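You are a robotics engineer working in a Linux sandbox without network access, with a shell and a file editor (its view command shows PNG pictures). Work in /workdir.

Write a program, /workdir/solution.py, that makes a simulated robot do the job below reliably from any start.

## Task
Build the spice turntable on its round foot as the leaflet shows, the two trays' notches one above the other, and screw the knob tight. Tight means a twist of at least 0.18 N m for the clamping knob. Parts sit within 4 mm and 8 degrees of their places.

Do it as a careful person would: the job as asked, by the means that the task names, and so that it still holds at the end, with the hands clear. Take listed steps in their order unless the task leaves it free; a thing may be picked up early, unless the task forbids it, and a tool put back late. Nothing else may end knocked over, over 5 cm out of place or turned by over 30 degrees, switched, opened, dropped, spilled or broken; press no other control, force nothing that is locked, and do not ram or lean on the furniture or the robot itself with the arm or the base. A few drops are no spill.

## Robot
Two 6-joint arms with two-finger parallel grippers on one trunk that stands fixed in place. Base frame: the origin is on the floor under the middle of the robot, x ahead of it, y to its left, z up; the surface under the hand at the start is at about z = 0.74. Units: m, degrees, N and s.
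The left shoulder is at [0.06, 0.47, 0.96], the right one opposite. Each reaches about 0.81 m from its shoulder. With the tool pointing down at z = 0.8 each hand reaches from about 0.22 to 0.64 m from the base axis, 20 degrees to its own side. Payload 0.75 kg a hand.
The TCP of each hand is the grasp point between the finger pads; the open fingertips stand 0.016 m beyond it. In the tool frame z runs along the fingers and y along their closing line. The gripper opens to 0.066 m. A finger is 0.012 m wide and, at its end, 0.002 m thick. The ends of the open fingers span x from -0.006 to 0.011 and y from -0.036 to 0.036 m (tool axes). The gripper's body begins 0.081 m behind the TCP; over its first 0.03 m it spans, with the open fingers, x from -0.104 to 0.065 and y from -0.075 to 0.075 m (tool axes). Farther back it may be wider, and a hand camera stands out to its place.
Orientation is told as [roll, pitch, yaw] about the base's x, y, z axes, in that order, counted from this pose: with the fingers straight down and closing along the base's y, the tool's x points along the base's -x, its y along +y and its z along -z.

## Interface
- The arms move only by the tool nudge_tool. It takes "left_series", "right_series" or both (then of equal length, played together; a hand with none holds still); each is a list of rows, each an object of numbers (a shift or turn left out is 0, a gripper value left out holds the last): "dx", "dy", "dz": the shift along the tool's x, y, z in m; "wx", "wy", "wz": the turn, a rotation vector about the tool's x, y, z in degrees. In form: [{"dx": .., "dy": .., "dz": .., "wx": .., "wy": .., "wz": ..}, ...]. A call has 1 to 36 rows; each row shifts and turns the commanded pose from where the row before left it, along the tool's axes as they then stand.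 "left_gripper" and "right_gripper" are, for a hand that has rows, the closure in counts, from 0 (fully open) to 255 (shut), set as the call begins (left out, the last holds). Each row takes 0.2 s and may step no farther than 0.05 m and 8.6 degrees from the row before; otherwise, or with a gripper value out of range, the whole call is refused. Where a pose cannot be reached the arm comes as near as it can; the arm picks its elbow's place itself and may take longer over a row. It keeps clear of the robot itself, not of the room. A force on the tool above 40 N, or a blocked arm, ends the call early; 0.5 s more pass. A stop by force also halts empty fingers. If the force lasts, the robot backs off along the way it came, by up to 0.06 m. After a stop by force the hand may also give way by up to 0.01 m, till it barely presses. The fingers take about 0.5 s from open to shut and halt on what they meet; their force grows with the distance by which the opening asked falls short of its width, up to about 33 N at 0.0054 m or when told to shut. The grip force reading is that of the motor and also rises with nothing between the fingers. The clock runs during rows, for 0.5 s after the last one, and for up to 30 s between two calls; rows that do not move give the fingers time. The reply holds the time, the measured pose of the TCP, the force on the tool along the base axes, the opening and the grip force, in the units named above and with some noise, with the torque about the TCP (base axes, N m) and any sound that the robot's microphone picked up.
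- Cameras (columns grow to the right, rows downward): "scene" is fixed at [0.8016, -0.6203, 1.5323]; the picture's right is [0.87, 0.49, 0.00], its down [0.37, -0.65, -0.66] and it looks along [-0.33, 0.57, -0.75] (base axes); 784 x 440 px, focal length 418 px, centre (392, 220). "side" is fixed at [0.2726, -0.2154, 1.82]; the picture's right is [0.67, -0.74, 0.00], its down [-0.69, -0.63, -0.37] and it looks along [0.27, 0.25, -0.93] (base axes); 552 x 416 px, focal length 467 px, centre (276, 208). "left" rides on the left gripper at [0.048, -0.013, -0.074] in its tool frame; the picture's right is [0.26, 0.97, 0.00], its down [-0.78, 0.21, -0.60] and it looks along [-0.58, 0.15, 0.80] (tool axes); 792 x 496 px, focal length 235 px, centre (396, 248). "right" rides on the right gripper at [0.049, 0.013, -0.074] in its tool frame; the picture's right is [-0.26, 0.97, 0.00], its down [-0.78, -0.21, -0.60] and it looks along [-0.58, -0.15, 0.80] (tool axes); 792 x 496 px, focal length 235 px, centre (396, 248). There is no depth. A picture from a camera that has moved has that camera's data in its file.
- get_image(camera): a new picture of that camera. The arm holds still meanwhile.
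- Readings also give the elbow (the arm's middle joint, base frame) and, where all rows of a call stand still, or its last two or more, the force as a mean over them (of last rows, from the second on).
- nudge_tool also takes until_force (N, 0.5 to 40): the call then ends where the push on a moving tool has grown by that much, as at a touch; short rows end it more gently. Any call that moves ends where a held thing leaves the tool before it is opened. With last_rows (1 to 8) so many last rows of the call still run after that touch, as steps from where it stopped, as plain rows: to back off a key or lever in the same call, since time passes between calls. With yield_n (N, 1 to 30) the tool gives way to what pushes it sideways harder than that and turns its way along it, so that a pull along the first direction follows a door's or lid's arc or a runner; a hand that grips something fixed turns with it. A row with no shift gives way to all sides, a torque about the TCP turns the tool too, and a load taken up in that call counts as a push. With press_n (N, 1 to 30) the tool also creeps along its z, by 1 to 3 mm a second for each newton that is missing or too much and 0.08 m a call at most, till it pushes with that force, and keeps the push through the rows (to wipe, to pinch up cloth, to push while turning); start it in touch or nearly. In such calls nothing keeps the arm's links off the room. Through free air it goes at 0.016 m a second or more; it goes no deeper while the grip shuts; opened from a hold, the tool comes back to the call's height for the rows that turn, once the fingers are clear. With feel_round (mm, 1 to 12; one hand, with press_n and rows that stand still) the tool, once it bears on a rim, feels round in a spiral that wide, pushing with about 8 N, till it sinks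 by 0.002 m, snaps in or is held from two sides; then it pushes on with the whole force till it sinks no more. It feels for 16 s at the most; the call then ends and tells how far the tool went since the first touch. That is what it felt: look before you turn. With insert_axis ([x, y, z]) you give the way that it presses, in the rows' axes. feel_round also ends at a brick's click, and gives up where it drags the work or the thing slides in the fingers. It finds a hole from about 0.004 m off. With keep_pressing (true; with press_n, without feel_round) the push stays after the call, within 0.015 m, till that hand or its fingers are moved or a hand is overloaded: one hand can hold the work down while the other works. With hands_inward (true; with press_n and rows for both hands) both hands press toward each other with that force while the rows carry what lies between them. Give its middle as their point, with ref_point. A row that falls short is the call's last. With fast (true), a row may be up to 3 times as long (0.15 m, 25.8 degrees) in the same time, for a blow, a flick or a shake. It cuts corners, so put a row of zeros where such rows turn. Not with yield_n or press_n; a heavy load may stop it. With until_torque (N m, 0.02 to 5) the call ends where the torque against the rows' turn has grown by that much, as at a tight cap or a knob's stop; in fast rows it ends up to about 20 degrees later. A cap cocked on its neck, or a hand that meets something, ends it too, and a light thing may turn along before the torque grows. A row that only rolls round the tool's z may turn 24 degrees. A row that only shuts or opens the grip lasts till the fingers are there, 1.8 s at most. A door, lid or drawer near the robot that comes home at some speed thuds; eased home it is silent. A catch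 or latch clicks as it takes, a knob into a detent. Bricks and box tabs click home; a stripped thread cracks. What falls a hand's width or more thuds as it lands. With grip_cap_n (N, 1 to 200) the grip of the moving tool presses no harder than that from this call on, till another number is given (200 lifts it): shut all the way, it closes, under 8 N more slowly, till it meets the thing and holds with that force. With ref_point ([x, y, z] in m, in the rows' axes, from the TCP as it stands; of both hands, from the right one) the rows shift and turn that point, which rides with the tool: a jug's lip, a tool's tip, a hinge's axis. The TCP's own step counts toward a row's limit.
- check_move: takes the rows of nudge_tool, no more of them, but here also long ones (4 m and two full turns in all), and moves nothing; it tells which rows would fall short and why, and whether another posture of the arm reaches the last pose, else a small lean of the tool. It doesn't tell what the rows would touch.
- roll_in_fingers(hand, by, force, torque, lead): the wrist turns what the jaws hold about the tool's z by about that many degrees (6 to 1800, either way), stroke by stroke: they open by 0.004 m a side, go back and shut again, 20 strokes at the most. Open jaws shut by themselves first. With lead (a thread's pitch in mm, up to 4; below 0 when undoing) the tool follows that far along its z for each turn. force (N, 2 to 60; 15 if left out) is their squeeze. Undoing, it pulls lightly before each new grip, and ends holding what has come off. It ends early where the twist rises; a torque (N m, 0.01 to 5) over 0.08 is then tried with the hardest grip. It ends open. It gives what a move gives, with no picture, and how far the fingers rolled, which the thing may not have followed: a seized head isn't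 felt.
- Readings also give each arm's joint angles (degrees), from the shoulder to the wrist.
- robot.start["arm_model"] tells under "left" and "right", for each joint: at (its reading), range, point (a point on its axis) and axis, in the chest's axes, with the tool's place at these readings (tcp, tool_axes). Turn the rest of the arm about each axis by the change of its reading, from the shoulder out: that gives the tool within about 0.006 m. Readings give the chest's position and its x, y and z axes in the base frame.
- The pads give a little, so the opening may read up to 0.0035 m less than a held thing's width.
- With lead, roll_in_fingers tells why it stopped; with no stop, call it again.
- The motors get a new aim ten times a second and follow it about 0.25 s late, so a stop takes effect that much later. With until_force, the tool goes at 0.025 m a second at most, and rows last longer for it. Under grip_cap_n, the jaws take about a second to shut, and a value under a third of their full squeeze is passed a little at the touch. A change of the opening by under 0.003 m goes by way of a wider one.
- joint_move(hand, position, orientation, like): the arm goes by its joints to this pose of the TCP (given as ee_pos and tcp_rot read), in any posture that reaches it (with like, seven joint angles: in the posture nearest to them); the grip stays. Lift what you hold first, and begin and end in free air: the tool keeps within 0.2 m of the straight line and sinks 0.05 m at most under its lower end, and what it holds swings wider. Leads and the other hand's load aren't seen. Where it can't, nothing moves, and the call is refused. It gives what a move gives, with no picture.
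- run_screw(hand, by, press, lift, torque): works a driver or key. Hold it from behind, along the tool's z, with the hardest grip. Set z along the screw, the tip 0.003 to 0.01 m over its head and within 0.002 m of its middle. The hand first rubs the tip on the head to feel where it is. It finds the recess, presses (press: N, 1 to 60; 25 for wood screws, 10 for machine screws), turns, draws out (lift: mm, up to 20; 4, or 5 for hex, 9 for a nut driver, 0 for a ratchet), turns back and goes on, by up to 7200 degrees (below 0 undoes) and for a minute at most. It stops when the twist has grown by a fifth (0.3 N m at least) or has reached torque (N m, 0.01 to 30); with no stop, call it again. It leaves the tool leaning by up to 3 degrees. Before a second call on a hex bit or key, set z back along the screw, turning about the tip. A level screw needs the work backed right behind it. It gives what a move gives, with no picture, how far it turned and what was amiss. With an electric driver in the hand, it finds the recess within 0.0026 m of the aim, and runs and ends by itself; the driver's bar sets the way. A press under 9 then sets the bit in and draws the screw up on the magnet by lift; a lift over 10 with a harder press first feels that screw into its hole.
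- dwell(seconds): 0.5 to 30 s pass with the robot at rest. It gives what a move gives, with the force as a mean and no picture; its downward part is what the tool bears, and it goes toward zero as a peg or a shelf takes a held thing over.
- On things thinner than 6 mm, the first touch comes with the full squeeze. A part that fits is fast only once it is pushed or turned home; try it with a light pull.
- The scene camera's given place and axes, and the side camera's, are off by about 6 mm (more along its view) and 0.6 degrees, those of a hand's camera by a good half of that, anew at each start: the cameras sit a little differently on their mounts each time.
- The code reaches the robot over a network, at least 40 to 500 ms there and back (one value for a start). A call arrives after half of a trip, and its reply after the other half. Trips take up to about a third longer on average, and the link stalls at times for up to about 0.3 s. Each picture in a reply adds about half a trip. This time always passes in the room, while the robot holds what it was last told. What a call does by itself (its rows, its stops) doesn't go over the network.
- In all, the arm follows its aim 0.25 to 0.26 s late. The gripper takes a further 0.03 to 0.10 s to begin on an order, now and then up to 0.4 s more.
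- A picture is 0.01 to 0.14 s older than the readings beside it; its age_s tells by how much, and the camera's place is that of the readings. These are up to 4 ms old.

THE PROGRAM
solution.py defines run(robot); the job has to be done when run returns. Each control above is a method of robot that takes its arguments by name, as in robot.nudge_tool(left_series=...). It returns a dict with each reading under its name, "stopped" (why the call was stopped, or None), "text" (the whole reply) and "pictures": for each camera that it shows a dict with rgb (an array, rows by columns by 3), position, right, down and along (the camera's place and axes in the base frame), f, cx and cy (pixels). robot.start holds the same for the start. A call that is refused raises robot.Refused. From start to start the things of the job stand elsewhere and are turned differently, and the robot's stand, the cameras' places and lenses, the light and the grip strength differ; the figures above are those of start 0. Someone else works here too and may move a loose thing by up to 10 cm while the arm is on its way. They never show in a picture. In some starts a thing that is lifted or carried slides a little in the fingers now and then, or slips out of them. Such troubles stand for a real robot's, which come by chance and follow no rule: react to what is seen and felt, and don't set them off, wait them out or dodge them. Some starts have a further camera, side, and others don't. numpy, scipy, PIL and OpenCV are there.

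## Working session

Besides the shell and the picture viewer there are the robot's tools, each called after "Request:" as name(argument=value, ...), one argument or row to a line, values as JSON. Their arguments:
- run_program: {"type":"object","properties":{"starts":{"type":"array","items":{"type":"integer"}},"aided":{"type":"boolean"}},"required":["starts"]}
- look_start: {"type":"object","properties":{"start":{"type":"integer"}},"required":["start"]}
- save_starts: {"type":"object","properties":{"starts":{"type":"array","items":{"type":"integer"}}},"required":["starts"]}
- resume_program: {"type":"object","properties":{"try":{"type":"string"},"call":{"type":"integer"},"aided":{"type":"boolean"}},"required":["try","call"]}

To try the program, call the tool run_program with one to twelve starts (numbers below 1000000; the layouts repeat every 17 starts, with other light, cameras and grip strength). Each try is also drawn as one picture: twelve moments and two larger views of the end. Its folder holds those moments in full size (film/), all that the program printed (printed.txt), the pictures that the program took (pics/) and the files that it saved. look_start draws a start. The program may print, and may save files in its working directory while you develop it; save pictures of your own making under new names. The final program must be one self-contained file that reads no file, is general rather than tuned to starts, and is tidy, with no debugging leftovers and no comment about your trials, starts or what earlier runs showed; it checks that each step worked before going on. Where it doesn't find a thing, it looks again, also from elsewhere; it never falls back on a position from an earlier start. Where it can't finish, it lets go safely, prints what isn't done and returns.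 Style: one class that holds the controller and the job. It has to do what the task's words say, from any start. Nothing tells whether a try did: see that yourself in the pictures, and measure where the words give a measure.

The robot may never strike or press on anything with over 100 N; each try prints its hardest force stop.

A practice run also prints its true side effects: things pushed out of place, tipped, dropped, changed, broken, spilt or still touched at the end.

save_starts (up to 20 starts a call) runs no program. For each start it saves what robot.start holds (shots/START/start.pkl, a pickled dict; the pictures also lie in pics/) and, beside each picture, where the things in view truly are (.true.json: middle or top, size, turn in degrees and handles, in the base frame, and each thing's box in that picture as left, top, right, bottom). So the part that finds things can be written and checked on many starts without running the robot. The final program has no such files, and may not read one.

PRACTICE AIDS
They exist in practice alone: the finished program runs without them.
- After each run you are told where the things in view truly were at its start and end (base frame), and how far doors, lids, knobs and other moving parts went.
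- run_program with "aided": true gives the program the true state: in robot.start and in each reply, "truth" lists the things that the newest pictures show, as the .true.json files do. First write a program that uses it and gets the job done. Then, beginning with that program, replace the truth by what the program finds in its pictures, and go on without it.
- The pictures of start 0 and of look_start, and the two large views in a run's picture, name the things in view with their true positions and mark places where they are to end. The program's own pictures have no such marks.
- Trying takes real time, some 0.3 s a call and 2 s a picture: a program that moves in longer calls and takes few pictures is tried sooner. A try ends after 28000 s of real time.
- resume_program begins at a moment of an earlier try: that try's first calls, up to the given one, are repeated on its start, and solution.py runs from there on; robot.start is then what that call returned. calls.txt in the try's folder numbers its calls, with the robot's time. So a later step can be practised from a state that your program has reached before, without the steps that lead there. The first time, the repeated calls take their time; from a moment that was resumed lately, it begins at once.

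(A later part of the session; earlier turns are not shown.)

View /workdir/v/scenes0.png

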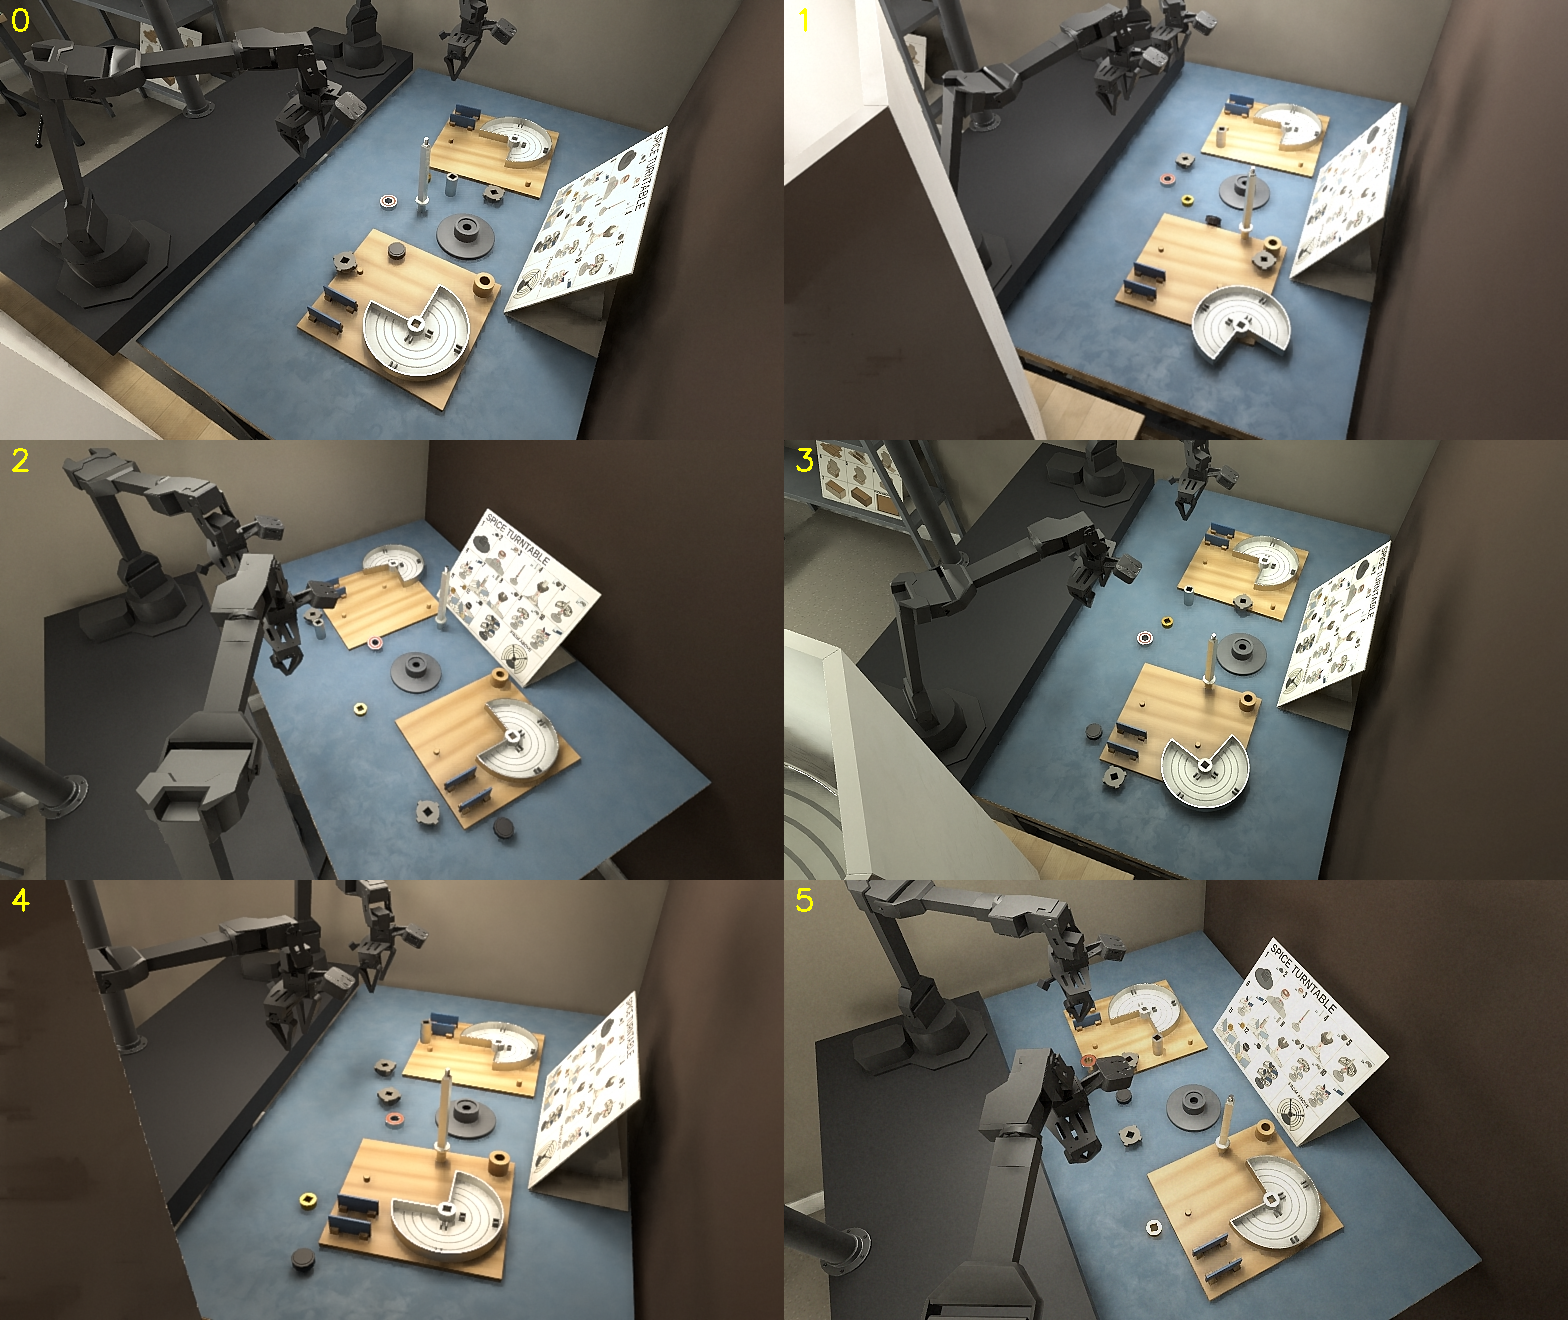

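View /workdir/v/scenes1.png

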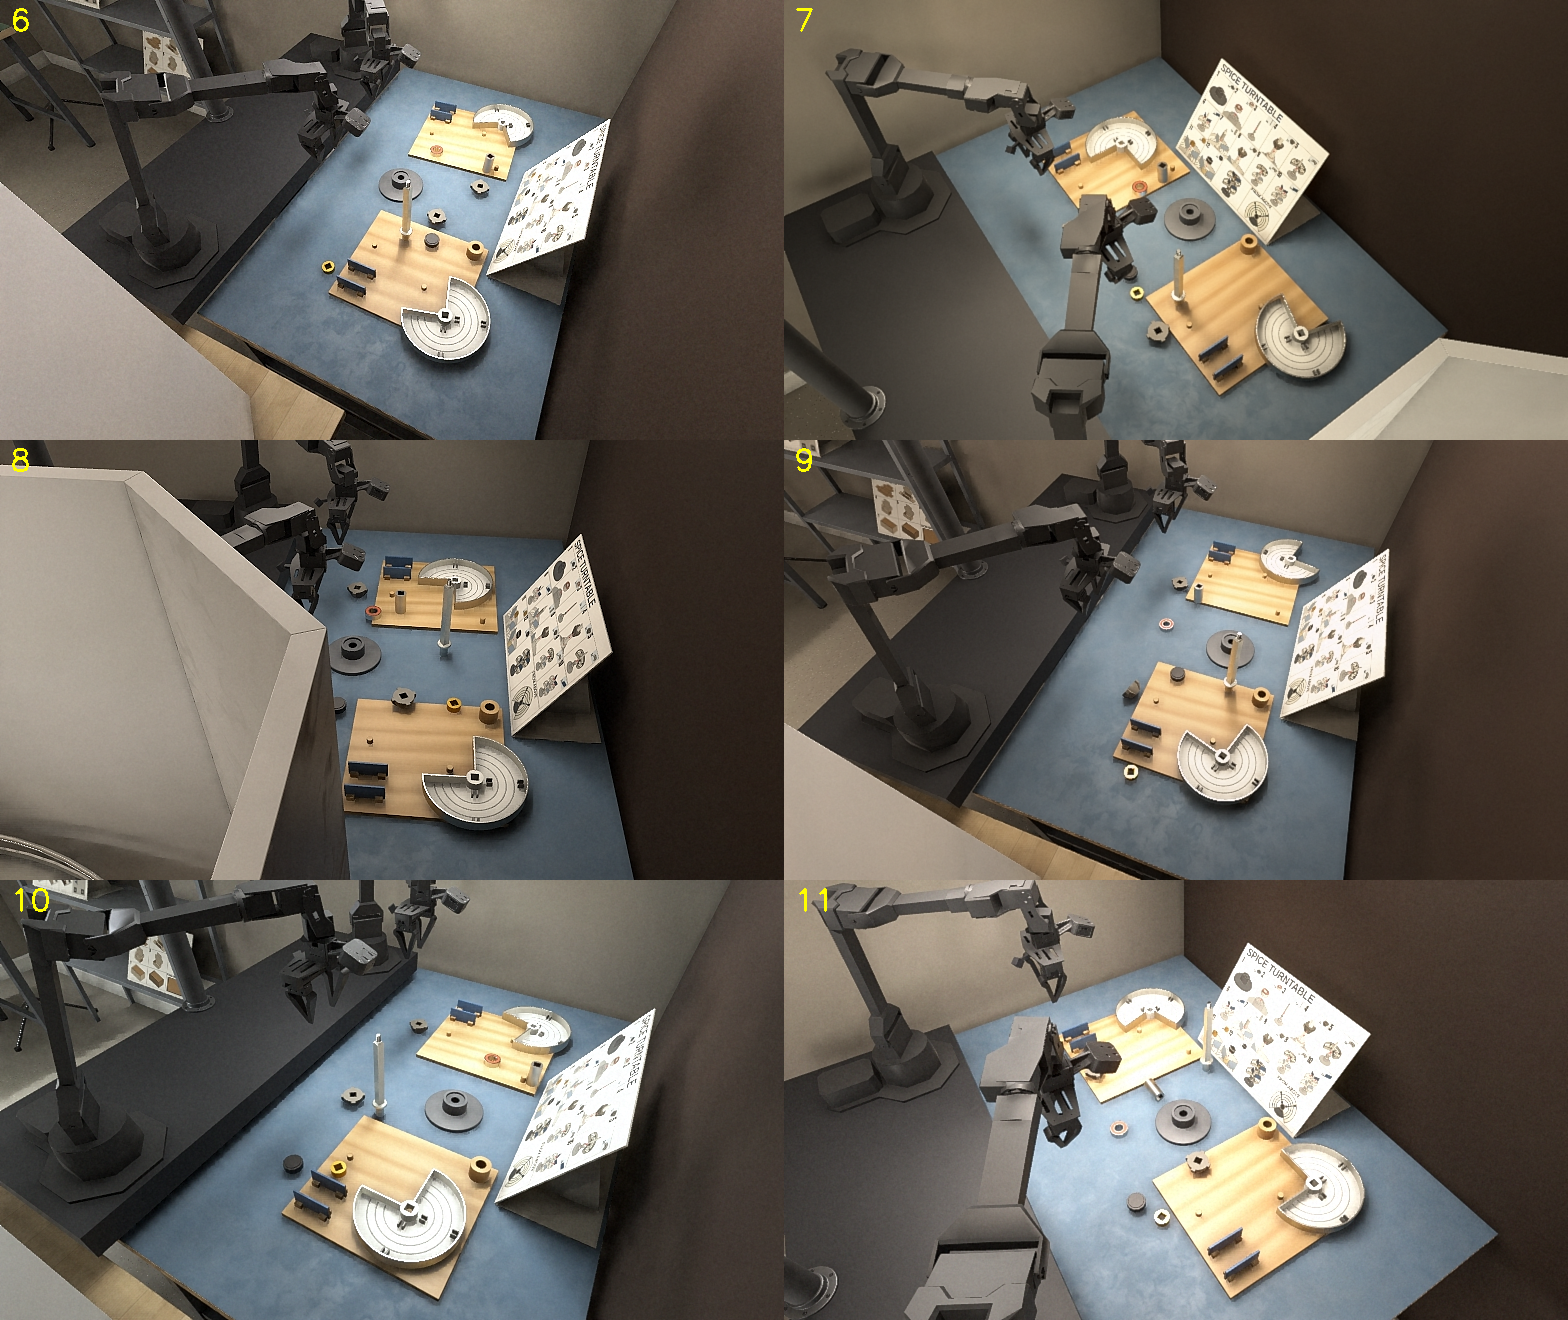

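View /workdir/v/scenes2.png

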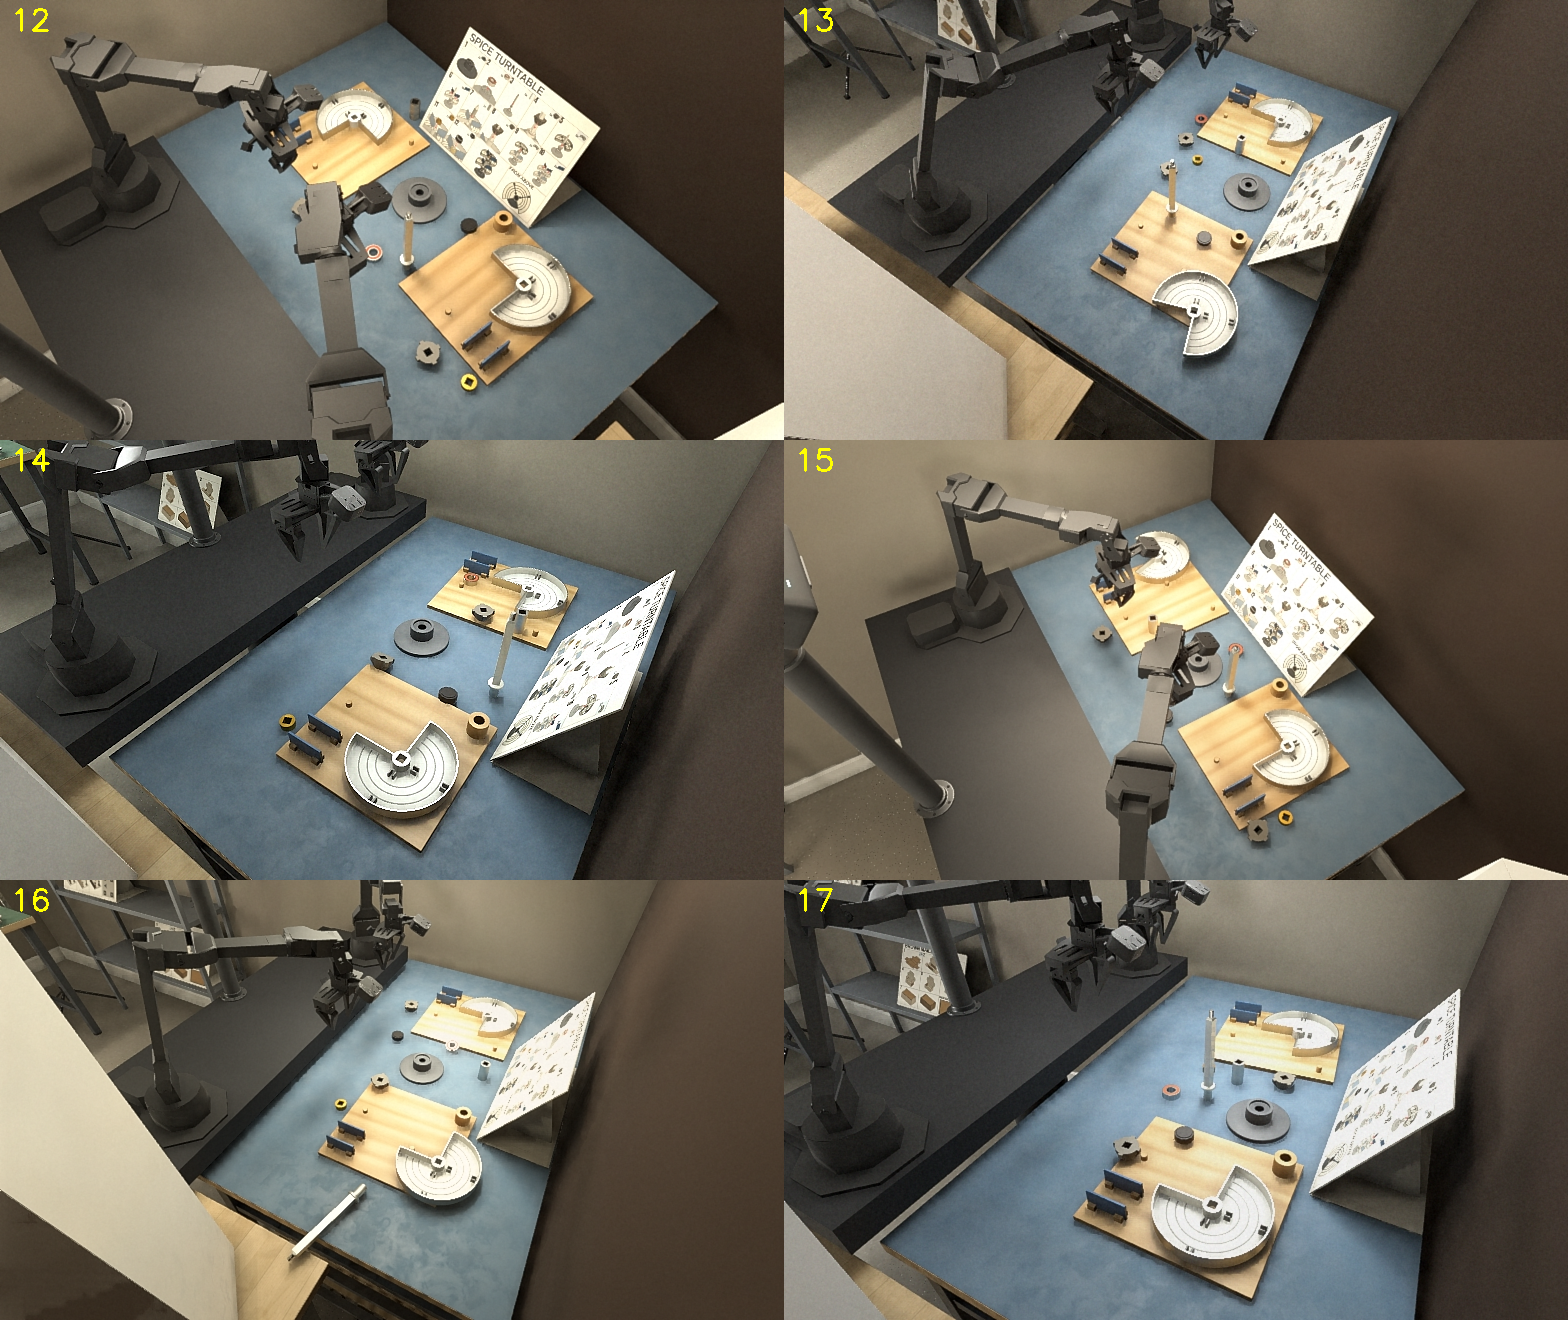

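```bash
cd /workdir; cat > solution.py <<'E'
import numpy as np, os, time
from scipy.spatial.transform import Rotation as Rot
R0=np.diag([-1.,1,-1])
def pose(r,h):
    return np.array(r[h+'_ee_pos']), Rot.from_euler('xyz',r[h+'_tcp_rot'],degrees=True).as_matrix()@R0
def rows(p0,Ra,p1,Rb,step=0.03,ang=6):
    rv=Rot.from_matrix(Ra.T@Rb).as_rotvec()
    n=int(max(1,np.ceil(np.linalg.norm(p1-p0)/step),np.ceil(np.degrees(np.linalg.norm(rv))/ang)))
    out=[];R=Ra
    for i in range(n):
        d=R.T@(p1-p0)/n;w=np.degrees(rv)/n
        out.append(dict(dx=d[0],dy=d[1],dz=d[2],wx=w[0],wy=w[1],wz=w[2]))
        R=R@Rot.from_rotvec(rv/n).as_matrix()
    return [{k:float(v) for k,v in o.items()} for o in out]
def E(r,p,y): return Rot.from_euler('xyz',[r,p,y],degrees=True).as_matrix()@R0
def run(robot):
    print(os.getcwd(), robot.start.keys())
    print(robot.start.get('truth'))
    h='left'
    p,R=pose(robot.start,h)
    for k in range(3):
        r=robot.nudge_tool(left_series=[{}]*2); print(r['t'],r['left_ee_pos'],r['left_tcp_rot'],list(r['pictures']))
    print(r['text']); print(r.keys())
    for tp,e in [((0.5,0.25,1.08),(0,-20,0)),((0.6,0.15,1.08),(0,-30,-10)),((0.68,0.1,1.0),(0,-40,-15)),((0.72,0.15,0.93),(0,-40,-15)),((0.70,0.15,0.85),(0,-35,-15))]:
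        tp=np.array(tp);Rb=E(*e)
        rs=rows(p,R,tp,Rb)
        t=time.time()
        c=robot.check_move(left_series=rs); print('CHECK',c['text'],c.keys())
        r=robot.nudge_tool(left_series=rs); p,R=tp,Rb
        print(tp,e,time.time()-t);print(r['text'])
        t=time.time()
        g=robot.get_image(camera='left'); print(time.time()-t,g['text'][:300],g.keys())
E
```

```text
(no output)
```

Request:
run_program(
  starts=[0],
  aided=true,
)

```text
start 0: the program ran to its end; ended at 14 s after 18 calls; force stops 0; side effects: none; picture: runs/002_start0/film.png
truly, at the start (base frame, m): turntable foot middle [0.634, 0.018, 0.763], turned 6.0 degrees; ball bearing middle [0.418, 0.02, 0.748], turned 94.0 degrees; turntable pole middle [0.501, 0.046, 0.855], turned 167.0 degrees; tray support middle [0.645, 0.173, 0.753], turned -138.0 degrees; tray divider middle [0.453, 0.408, 0.771], turned 6.0 degrees; tray divider middle [0.447, 0.463, 0.771], turned 6.0 degrees; turntable tray middle [0.62, 0.4, 0.765], turned -84.0 degrees; spacer tube middle [0.539, 0.139, 0.77], turned -105.0 degrees; tray support middle [0.437, -0.204, 0.765], turned -176.0 degrees; tray divider middle [0.48, -0.285, 0.771], turned 0.0 degrees; tray divider middle [0.48, -0.34, 0.771], turned 0.0 degrees; turntable tray middle [0.645, -0.26, 0.765], turned -180.0 degrees; top collar middle [0.457, 0.152, 0.748], turned -17.0 degrees; clamping knob middle [0.52, -0.117, 0.764], turned -94.0 degrees; parts board middle [0.574, 0.36, 0.754], turned -84.0 degrees; parts board middle [0.595, -0.225, 0.764], turned -90.0 degrees
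truly, at the end (base frame, m): turntable foot middle [0.634, 0.018, 0.763], turned 6.0 degrees; ball bearing middle [0.418, 0.02, 0.748], turned 94.0 degrees; turntable pole middle [0.501, 0.046, 0.855], turned 167.0 degrees; tray support middle [0.645, 0.173, 0.753], turned -138.0 degrees; tray divider middle [0.453, 0.408, 0.771], turned 6.0 degrees; tray divider middle [0.447, 0.463, 0.771], turned 6.0 degrees; turntable tray middle [0.62, 0.4, 0.765], turned -84.0 degrees; spacer tube middle [0.539, 0.139, 0.77], turned -105.0 degrees; tray support middle [0.437, -0.204, 0.765], turned -176.0 degrees; tray divider middle [0.48, -0.285, 0.771], turned 0.0 degrees; tray divider middle [0.48, -0.34, 0.771], turned 0.0 degrees; turntable tray middle [0.645, -0.26, 0.765], turned -180.0 degrees; top collar middle [0.457, 0.152, 0.748], turned -17.0 degrees; clamping knob middle [0.52, -0.117, 0.764], turned -94.0 degrees; parts board middle [0.574, 0.36, 0.754], turned -84.0 degrees; leaflet middle [0.882, 0.076, 0.873], turned -90.0 degrees
ort by 0.013 m and 1.0 degrees)
right_ee_pos: [0.3324, -0.117, 1.0052]
right_tcp_rot: [-1.1, 0.9, 0.3]
right_force: [-0.9, -0.5, -1.0]
right_torque: [0.05, 0.0, 0.0]
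right_width: 0.0659
right_finger_force: 0.0
right_joint angles: [52.3, 18.5, 0.0, 75.5, 0.0, 87.5, 52.0]
right_elbow: [0.153, -0.3502, 1.2262]
left joints allow a turn about the tool's z of: [190.0, -150.0]
chest position: [-0.0001, -0.0, 0.9599]
chest axes: [[1.0, 0.0, 0.0], [0.0, 1.0, 0.0], [0.0, 0.0, 1.0]]
0.7653965950012207 taken dict_keys(['stopped', 'text', 'taken', 'truth', 'pictures'])
CHECK every row is in reach dict_keys(['stopped', 'text', 'every row is in reach', 'truth', 'pictures'])
[0.72 0.15 0.93] (0, -40, -15) 0.8235862255096436
t: 11.9
left_ee_pos: [0.638, 0.2002, 0.9716]
left_tcp_rot: [0.4, -30.7, -10.4]
left_force: [5.7, -3.4, 0.1]
left_torque: [0.0, 0.03, 0.01]
left_width: 0.0659
left_finger_force: 0.0
left_joint angles: [27.9, 40.6, 0.0, 50.5, -10.7, 60.0, 20.6]
left_elbow: [0.2721, 0.357, 1.1492]
right_ee_pos: [0.3324, -0.1169, 1.0052]
right_tcp_rot: [-1.1, 0.9, 0.3]
right_force: [0.1, -0.5, -0.1]
right_torque: [0.0, -0.02, 0.0]
right_width: 0.0659
right_finger_force: 0.1
right_joint angles: [52.3, 18.5, 0.0, 75.4, 0.0, 87.5, 52.0]
right_elbow: [0.153, -0.3502, 1.2262]
left joints allow a turn about the tool's z of: [190.0, -150.0]
chest position: [-0.0001, -0.0, 0.9599]
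chest axes: [[1.0, 0.0, 0.0], [0.0, 1.0, 0.0], [0.0, 0.0, 1.0]]
0.9321424961090088 taken dict_keys(['stopped', 'text', 'taken', 'truth', 'pictures'])
CHECK every row is in reach dict_keys(['stopped', 'text', 'every row is in reach', 'truth', 'pictures'])
[0.7  0.15 0.85] (0, -35, -15) 0.8028504848480225
t: 13.9
left_ee_pos: [0.6101, 0.2051, 0.8968]
left_tcp_rot: [0.5, -26.0, -10.5]
left_force: [3.9, -1.8, 0.3]
left_torque: [0.01, 0.02, -0.01]
left_width: 0.0659
left_finger_force: 0.0
left_joint angles: [28.4, 39.6, 0.0, 65.2, -10.6, 51.0, 22.8]
left_elbow: [0.2691, 0.357, 1.153]
right_ee_pos: [0.3324, -0.1169, 1.0052]
right_tcp_rot: [-1.1, 0.9, 0.3]
right_force: [-0.5, -0.2, 0.3]
right_torque: [-0.03, -0.04, 0.02]
right_width: 0.0659
right_finger_force: 0.1
right_joint angles: [52.3, 18.5, 0.0, 75.4, 0.0, 87.5, 52.0]
right_elbow: [0.153, -0.3502, 1.2262]
left joints allow a turn about the tool's z of: [190.0, -150.0]
chest position: [-0.0001, -0.0, 0.9599]
chest axes: [[1.0, 0.0, 0.0], [0.0, 1.0, 0.0], [0.0, 0.0, 1.0]]
0.6681249141693115 taken dict_keys(['stopped', 'text', 'taken', 'truth', 'pictures'])
```

```bash
cd /workdir; ls runs/002_start0 runs/002_start0/*/; cat runs/002_start0/calls.txt | cut -c1-250; grep -v '^right_\|chest' runs/002_start0/printed.txt | cut -c1-700 | head -70
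```

```text
runs/002_start0:
calls.txt
film
film.png
pics
printed.txt
solution.py

runs/002_start0/film/:
00_0s.png
01_0s.png
02_6s.png
03_6s.png
04_6s.png
05_6s.png
06_12s.png
07_12s.png
08_12s.png
09_12s.png
10_14s.png
11_14s.png

runs/002_start0/pics/:
000_left.json
000_left.png
000_right.json
000_right.png
000_scene.json
000_scene.png
000_side.json
000_side.png
007_left.json
007_left.png
010_left.json
010_left.png
013_left.json
013_left.png
017_left.json
017_left.png
020_left.json
020_left.png
1 1.1 s nudge_tool
2 2.4 s nudge_tool
3 3.6 s nudge_tool
4 3.9 s check_move
5 5.6 s nudge_tool
6 5.9 s get_image
7 6.2 s check_move
8 8.0 s nudge_tool
9 8.2 s get_image
10 8.6 s check_move
11 9.7 s nudge_tool
12 10.0 s get_image
13 10.3 s check_move
14 11.9 s nudge_tool
15 12.1 s get_image
16 12.5 s check_move
17 13.9 s nudge_tool
18 14.1 s get_image
[{'name': 'turntable foot', 'centre': [0.634, 0.018, 0.763], 'size': [0.14, 0.14, 0.046], 'yaw': 6.0, 'tilt': 0, 'foot_top_z': [0.74, 0.786]}, {'name': 'ball bearing', 'centre': [0.418, 0.02, 0.748], 'size': [0.044, 0.044, 0.016], 'yaw': 94.0, 'tilt': 0, 'foot_top_z': [0.74, 0.756]}, {'name': 'turntable pole', 'centre': [0.501, 0.046, 0.855], 'size': [0.034, 0.034, 0.23], 'yaw': 167.0, 'tilt': 0, 'foot_top_z': [0.74, 0.97]}, {'name': 'tray support', 'centre': [0.645, 0.173, 0.753], 'size': [0.058, 0.058, 0.026], 'yaw': -138.0, 'tilt': 0, 'foot_top_z': [0.74, 0.766]}, {'name': 'tray divider', 'centre': [0.453, 0.408, 0.771], 'size': [0.08, 0.005, 0.038], 'yaw': 6.0, 'tilt': 0, 'foot_top_z': [
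1.1 [0.4581, 0.3199, 0.9871] [0.6, 1.1, -0.2] []
2.4 [0.4581, 0.3199, 0.9871] [0.6, 1.1, -0.2] []
3.6 [0.4581, 0.3199, 0.9871] [0.6, 1.1, -0.2] []
t: 3.6
left_ee_pos: [0.4581, 0.3199, 0.9871]
left_tcp_rot: [0.6, 1.1, -0.2]
left_force: [0.7, -0.5, 0.3]
left_mean force: [0.14, 0.07, -0.11]
left_torque: [0.01, 0.03, -0.02]
left_width: 0.0659
left_finger_force: 0.1
left_joint angles: [20.8, 14.8, 0.0, 84.5, -0.2, 82.0, 20.5]
left_elbow: [0.1851, 0.4229, 1.2349]
left joints allow a turn about the tool's z of: [190.0, -150.0]
CHECK every row is in reach dict_keys(['stopped', 'text', 'every row is in reach', 'truth', 'pictures'])
[0.5  0.25 1.08] (0, -20, 0) 0.8875129222869873
t: 5.6
left_ee_pos: [0.4981, 0.2519, 1.0762]
left_tcp_rot: [0.4, -19.2, 0.0]
left_force: [-2.0, 1.1, -2.6]
left_torque: [-0.03, 0.03, 0.0]
left_width: 0.0659
left_finger_force: 0.1
left_joint angles: [30.5, 14.7, 0.0, 69.6, -10.1, 79.4, 31.0]
left_elbow: [0.175, 0.4022, 1.2349]
left joints allow a turn about the tool's z of: [200.0, -140.0]
0.9265141487121582 taken dict_keys(['stopped', 'text', 'taken', 'truth', 'pictures'])
CHECK left hand would fall short: row 5 (row 5: the arm is stretched; short by 0.006 m and 0.0 degrees; no clear posture reaches the last pose from here; it does with the tool turned by [-5.0, -30.0, 0.0] degrees about the base axes) dict_keys(['stopped', 'text', 'left hand would fall short', 'truth', 'pictures'])
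[0.6  0.15 1.08] (0, -30, -10) 1.0108437538146973
t: 8.0
left_ee_pos: [0.5912, 0.1624, 1.0831]
left_tcp_rot: [-0.2, -28.6, -8.5]
left_force: [-2.9, 1.4, -0.9]
left_torque: [-0.06, -0.02, 0.07]
left_width: 0.0659
left_finger_force: 0.2
left_joint angles: [33.8, 45.5, 0.0, 18.6, -11.6, 89.6, 22.6]
left_elbow: [0.273, 0.3279, 1.1281]
left hand out of reach, approached as far as the arm can: row 5 (row 5: the arm is stretched; short by 0.015 m and 2.0 degrees)
left joints allow a turn about the tool's z of: [190.0, -150.0]
0.6904997825622559 taken dict_keys(['stopped', 'text', 'taken', 'truth', 'pictures'])
CHECK left hand would fall short: row 3, 5 (row 3: the arm is stretched; short by 0.027 m and 2.0 degrees; no clear posture reaches the last pose from here; it does with the tool turned by [-7.0, -29.0, 0.0] degrees about the base axes) dict_keys(['stopped', 'text', 'left hand would fall short', 'truth', 'pictures'])
[0.68 0.1  1.  ] (0, -40, -15) 0.8187901973724365
t: 9.7
left_ee_pos: [0.613, 0.1474, 1.0555]
left_tcp_rot: [0.1, -31.4, -10.0]
left_force: [-0.6, 0.9, 0.0]
left_torque: [-0.03, 0.03, 0.04]
left_width: 0.0659
left_finger_force: 0.2
left_joint angles: [34.1, 51.6, 0.0, 13.5, -12.4, 86.0, 21.8]
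left_elbow: [0.2851, 0.317, 1.1002]
left hand out of reach, approached as far as the arm can: row 2 (row 2: the arm is stretched; short by 0.013 m and 1.0 degrees)
left joints allow a turn about the tool's z of: [190.0, -150.0]
0.7653965950012207 taken dict_keys(['stopped', 'text', 'taken', 'truth', 'pictures'])
CHECK every row is in reach dict_keys(['stopped', 'text', 'every row is in reach', 'truth', 'pictures'])
[0.72 0.15 0.93] (0, -40, -15) 0.8235862255096436
t: 11.9
left_ee_pos: [0.638, 0.2002, 0.9716]
left_tcp_rot: [0.4, -30.7, -10.4]
left_force: [5.7, -3.4, 0.1]
left_torque: [0.0, 0.03, 0.01]
left_width: 0.0659
left_finger_force: 0.0
left_joint angles: [27.9, 40.6, 0.0, 50.5, -10.7, 60.0, 20.6]
left_elbow: [0.2721, 0.357, 1.1492]
left joints allow a turn about the tool's z of: [190.0, -150.0]
0.9321424961090088 taken dict_keys(['stopped', 'text', 'taken', 'truth', 'pictures'])
CHECK every row is in reach dict_keys(['stopped', 'text', 'every row is in reach', 'truth', 'pictures'])
```

View /workdir/runs/002_start0/film.png

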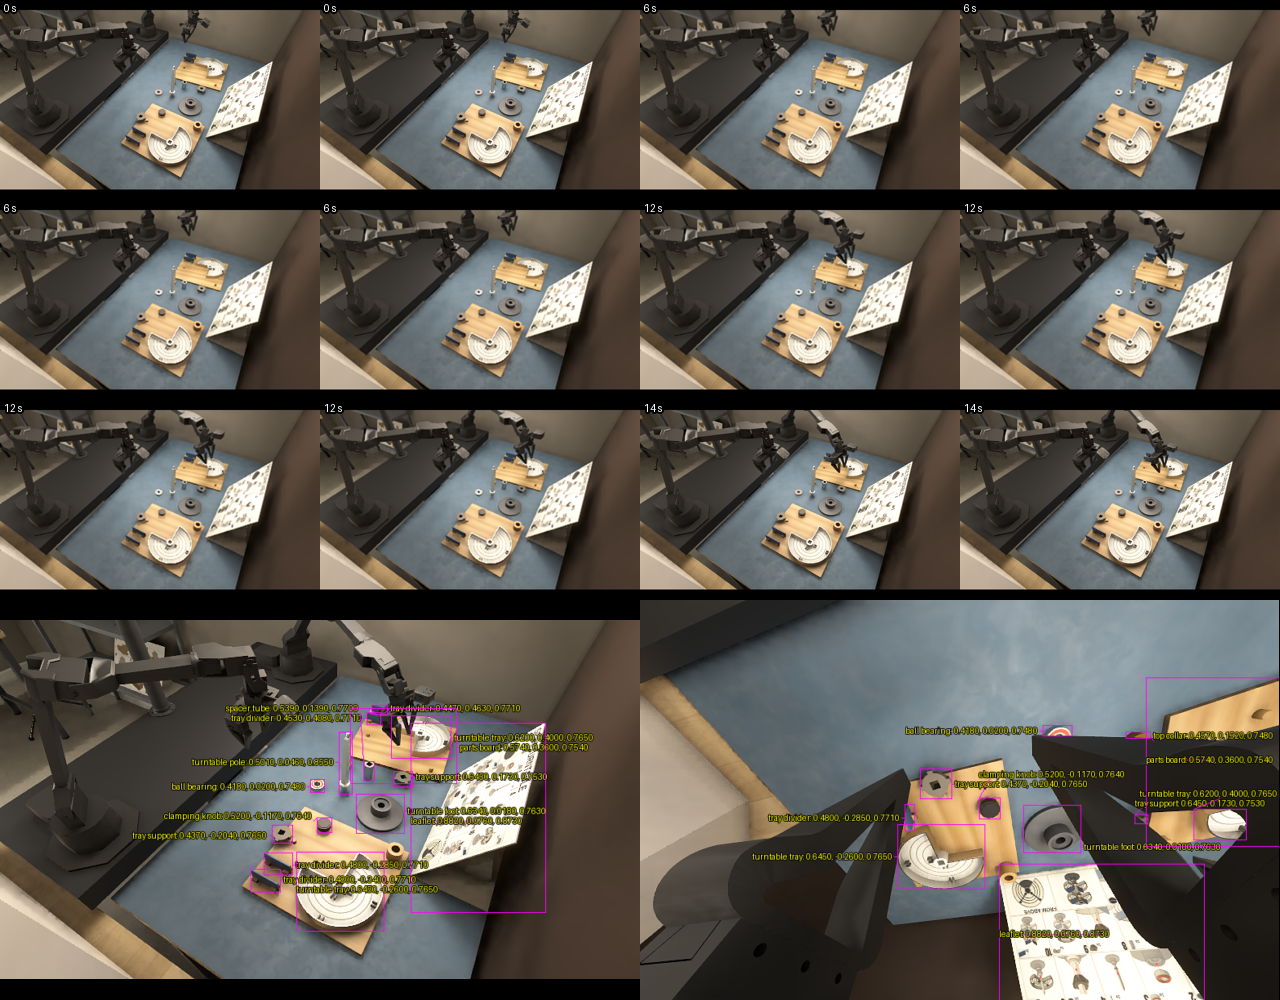

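```bash
cd /workdir; python3 -c "
import cv2,numpy as np
ims=[cv2.imread(f'runs/002_start0/pics/{n}_left.png')[::-1,::-1] for n in ['007','013','017','020']]
cv2.imwrite('v/a.png',np.vstack([np.hstack(ims[:2]),np.hstack(ims[2:])]))"; head -c 300 runs/002_start0/printed.txt
```

```text
/workdir/runs/002_start0 dict_keys(['stopped', 'text', 't', 'left_ee_pos', 'left_tcp_rot', 'left_force', 'left_torque', 'left_width', 'left_finger_force', 'left_joint angles', 'left_elbow', 'right_ee_pos', 'right_tcp_rot', 'right_force', 'right_torque', 'right_width', 'right_finger_force', 'right_jo
```

View /workdir/v/a.png

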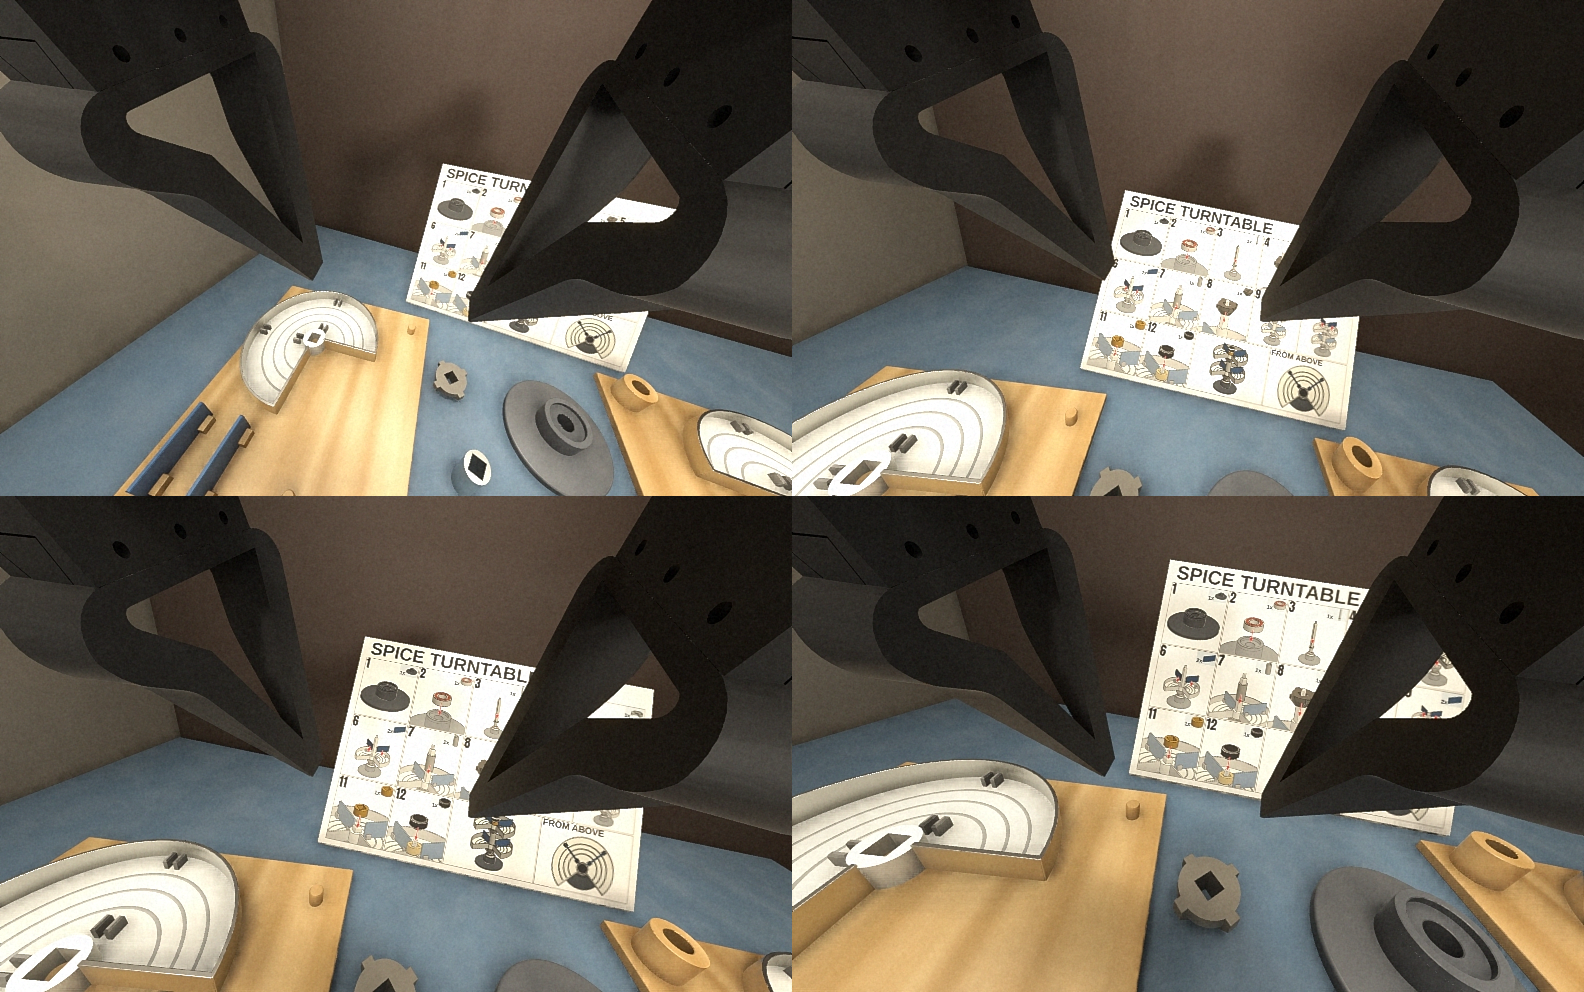

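```bash
mkdir -p /workdir/dev; cd /workdir; cat > dev/base.py <<'E'
import numpy as np, time, pickle
from scipy.spatial.transform import Rotation as Rot
R0=np.diag([-1.,1,-1])
def rv(v): return Rot.from_rotvec(v).as_matrix()
def Rz(a): return rv([0,0,np.radians(a)])
def Ry(a): return rv([0,np.radians(a),0])
def Rx(a): return rv([np.radians(a),0,0])
def T(R=np.eye(3),p=(0,0,0)):
    M=np.eye(4);M[:3,:3]=R;M[:3,3]=p;return M
def inv(M): return T(M[:3,:3].T,-M[:3,:3].T@M[:3,3])
def pose(r,h): return T(Rot.from_euler('xyz',r[h+'_tcp_rot'],degrees=True).as_matrix()@R0,r[h+'_ee_pos'])
def E(r,p,y): return Rot.from_euler('xyz',[r,p,y],degrees=True).as_matrix()@R0
def aim(az,tilt,roll=0):
    "fingers point toward azimuth az, tilt from straight down"
    return Rz(az)@Ry(-tilt)@R0@Rz(roll)
SH={'left':np.array([.06,.47,.96]),'right':np.array([.06,-.47,.96])}
SG={'left':-1,'right':1}
L1=np.hypot(.05955,.3);A1=np.degrees(np.arctan2(.05955,.3));L2=.3;L3=.1997
TOOL=np.array([[0,0,1.],[0,1,0],[-1,0,0]])
def fk(h,q):
    s=SG[h]
    R=Rz(s*q[0])@Ry(q[1]); e=SH[h]+R@[.05955,0,.3]
    R=R@Ry(q[2]-90); w=e+R@[L2,0,0]
    R=R@Rx(s*q[3])@Ry(q[4])@Rx(s*q[5])
    return T(R@TOOL,w+R@[L3,0,0])
LO=np.array([-175,-104,12,-175,-105,-175]);HI=np.array([175,70,178,175,126,175])
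def ik(h,M,flip=False):
    s=SG[h]
    w=M[:3,3]-L3*M[:3,2]-SH[h]; d=np.linalg.norm(w)
    if d>L1+L2: return None
    az=np.degrees(np.arctan2(w[1],w[0]))
    b=np.degrees(np.arccos((d*d-L1*L1-L2*L2)/(2*L1*L2)))
    q2=np.degrees(np.arctan2(np.hypot(w[0],w[1]),w[2])-np.arccos((d*d+L1*L1-L2*L2)/(2*d*L1)))-A1
    q3=b+A1
    W=(Rz(az)@Ry(q2+q3-90)).T@M[:3,:3]@TOOL.T
    a,p,c=Rot.from_matrix(W).as_euler('XYX',degrees=True)
    if flip: a,p,c=(a%360)-180,-p,(c%360)-180
    return np.array([s*az,q2,q3,s*a,p,s*c])
def qof(r,h): return np.delete(np.array(r[h+'_joint angles']),2)
def rows(A,B,step=0.03,ang=6,n=None):
    r=Rot.from_matrix(A[:3,:3].T@B[:3,:3]).as_rotvec(); dp=B[:3,3]-A[:3,3]
    n=n or int(max(1,np.ceil(np.linalg.norm(dp)/step),np.ceil(np.degrees(np.linalg.norm(r))/ang)))
    out=[];R=A[:3,:3]
    for i in range(n):
        out.append(dict(zip(('dx','dy','dz','wx','wy','wz'),map(float,[*(R.T@dp/n),*(np.degrees(r)/n)]))))
        R=R@rv(r/n)
    return out
def err(A,B): return np.round((B[:3,3]-A[:3,3])*1000,1),np.round(np.degrees(Rot.from_matrix(B[:3,:3]@A[:3,:3].T).as_rotvec()),2)
class Bot:
    def __init__(s,robot):
        s.r=robot; s.st=dict(robot.start); s.cmd={h:pose(s.st,h) for h in SH}; s.log=[]
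    def up(s,r):
        s.st.update({k:v for k,v in r.items() if k not in('pictures',)}); return r
    def go(s,h,M,step=0.03,ang=6,hold=0,grip=None,quiet=False,**kw):
        q=ik(h,M)
        if q is None: print('UNREACHABLE',M[:3,3]); return None
        rs=rows(s.cmd[h],M,step,ang)+[{}]*hold
        if grip is not None: kw[h+'_gripper']=grip
        for i in range(0,len(rs),36):
            r=s.up(s.r.nudge_tool(**{h+'_series':rs[i:i+36]},**kw))
        s.cmd[h]=M
        extra=[l for l in r['text'].split('\n') if not l.startswith(('left_','right_','t:','chest')) and 'joints allow' not in l]
        if not quiet: print(r['t'],h,np.round(M[:3,3],3),'err',*err(M,pose(r,h)),'dq',np.round(qof(r,h)-q,1),'F',r[h+'_force'],'w',r[h+'_width'],r['stopped'],extra)
        return r
    def pic(s,c,tag=''):
        g=s.r.get_image(camera=c); p=g['pictures'][c]
        s.log.append(dict(cam=c,tag=tag,pic=p,st={k:v for k,v in s.st.items() if k not in('pictures','text','truth')},truth=g.get('truth')))
        return p
    def save(s): pickle.dump(s.log,open('log.pkl','wb'))
E
python3 - <<'E'
import sys;sys.path.insert(0,'/workdir/dev')
from base import *
for s in range(4):
  st=pickle.load(open(f'/workdir/shots/{s}/start.pkl','rb'))
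  for h in SH:
    m=st['arm_model'][h]; q=np.delete(np.array(m['at']),2)
    M=T(np.array(m['tool_axes']).T,np.array(m['tcp'])+[0,0,.96])
    p=st['pictures'][h]; C=T(np.c_[p['right'],p['down'],p['along']],p['position'])
    print(err(fk(h,q),M),err(pose(st,h),M),np.round(ik(h,M)-q,2)); 
    if s<2: print(np.round(inv(M)@C,4))
print(fk('left',[27.9, 40.6, 50.5, -10.7, 60.0, 20.6]),E(0.4, -30.7, -10.4))
E
cat > solution.py <<'E'
import sys;sys.path.insert(0,'/workdir/dev')
from base import *
def reach(h,az,tilt,z,d=0.585,roll=0,waz=None):
    R=aim(az,tilt,roll); wz=z-L3*R[2,2]-.96; r=np.sqrt(d*d-wz*wz); waz=az if waz is None else waz
    w=SH[h]+[r*np.cos(np.radians(waz)),r*np.sin(np.radians(waz)),wz]
    return T(R,w+L3*R[:,2])
def run(robot):
    b=Bot(robot)
    for h,L in [('left',[(-20,50,1.03,-20),(-20,60,1.0,-20),(-20,55,.92,-20),(-20,50,.86,-22),(-10,55,.97,-28),(-10,50,.88,-28),(-20,30,1.03,-15)]),
                ('right',[(25,40,1.05,25),(20,60,1.0,31),(20,55,.92,31),(20,50,.86,31),(10,55,.97,38),(10,50,.88,38),(20,30,1.03,25)])]:
        for az,tilt,z,waz in L:
            b.go(h,reach(h,az,tilt,z,waz=waz)); b.pic(h)
    h='right'
    for k in range(4): b.go(h,b.cmd[h])
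    for k in range(8): b.go(h,T(p=(0,0,.001))@b.cmd[h])
    for k in range(12): b.go(h,T(p=(0,0,-.001))@b.cmd[h])
    for k in range(10): b.go(h,T(p=(0,-.001,0))@b.cmd[h])
    b.go('left',T(aim(-60,0),(0.4,0.17,0.98)))
    b.go('right',T(aim(70,50),(0.36,-0.1,1.06)));b.pic('right')
    b.go('left',T(aim(-10,0),(0.4,0.17,0.98)));b.pic('right')
    b.go('right',T(aim(80,50),(0.37,0.02,1.06)));b.pic('right')
    b.go('left',T(aim(-100,0),(0.4,0.19,0.98)));b.pic('right')
    b.go('left',T(aim(0,0),(0.4,0.19,0.98)));b.go('left',T(aim(80,0),(0.4,0.19,0.98)));b.pic('right')
    b.save()
E
```

```text
(array([-0. ,  0. , -0.1]), array([ 0.  , -0.04,  0.04])) (array([ 0.1, -0.2, -0.2]), array([0.04, 0.05, 0.03])) [ 0.   -0.02  0.05 -0.01 -0.07  0.04]
[[ 0.2559 -0.7758 -0.5767  0.0489]
 [ 0.9668  0.2065  0.1512 -0.0137]
 [ 0.0018 -0.5963  0.8029 -0.0743]
 [ 0.      0.      0.      1.    ]]
(array([0.1, 0. , 0. ]), array([ 0.01, -0.05, -0.04])) (array([ 0.1,  0. , -0.1]), array([ 0.  , -0.04, -0.  ])) [ 0.01 -0.01  0.01 -0.03 -0.03  0.06]
[[-0.256  -0.7757 -0.5768  0.0483]
 [ 0.9667 -0.2043 -0.1543  0.0122]
 [ 0.0018 -0.5972  0.8021 -0.074 ]
 [ 0.      0.      0.      1.    ]]
(array([ 0.1,  0.1, -0. ]), array([-0.  , -0.04,  0.04])) (array([ 0. ,  0.1, -0.1]), array([-0.05, -0.01,  0.05])) [-0.   -0.01  0.02 -0.03 -0.04  0.04]
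[[ 2.556e-01 -7.756e-01 -5.770e-01  4.820e-02]
 [ 9.668e-01  2.056e-01  1.521e-01 -1.220e-02]
 [ 7.000e-04 -5.967e-01  8.024e-01 -7.430e-02]
 [ 0.000e+00  0.000e+00  0.000e+00  1.000e+00]]
(array([ 0.1, -0. , -0.1]), array([-0.  , -0.05, -0.04])) (array([ 0. , -0.1,  0. ]), array([-0.01, -0.03,  0.04])) [ 0.   -0.02  0.04 -0.04 -0.05  0.04]
[[-2.564e-01 -7.755e-01 -5.769e-01  4.930e-02]
 [ 9.665e-01 -2.057e-01 -1.531e-01  1.370e-02]
 [ 1.000e-04 -5.968e-01  8.024e-01 -7.410e-02]
 [ 0.000e+00  0.000e+00  0.000e+00  1.000e+00]]
(array([0. , 0.1, 0. ]), array([-0.  , -0.05,  0.04])) (array([ 0. ,  0.2, -0.2]), array([-0.04,  0.04,  0.04])) [ 0.01 -0.03  0.03 -0.04 -0.03  0.05]
(array([ 0.1, -0. , -0.1]), array([-0.  , -0.05, -0.05])) (array([0.1, 0. , 0. ]), array([0.01, 0.03, 0.01])) [-0.   -0.01  0.03 -0.04 -0.04  0.05]
(array([ 0.,  0., -0.]), array([ 0.  , -0.05,  0.05])) (array([-0.2,  0.2, -0.1]), array([-0.02,  0.02,  0.04])) [ 0.01 -0.02  0.04 -0.02 -0.06  0.06]
(array([ 0.1,  0. , -0. ]), array([ 0.  , -0.05, -0.04])) (array([-0.1,  0. ,  0. ]), array([-0.02,  0.03,  0.06])) [ 0.01 -0.01  0.02 -0.04 -0.04  0.05]
[[-0.8463173   0.17645691  0.5026032   0.63794937]
 [ 0.15523402  0.984285   -0.08417505  0.20032491]
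 [-0.50955806  0.00678231 -0.86040954  0.97144477]
 [ 0.          0.          0.          1.        ]] [[-0.84572616  0.17700907  0.50340346]
 [ 0.1552198   0.98419091 -0.08529396]
 [-0.51054292  0.00600285 -0.85983132]]
```

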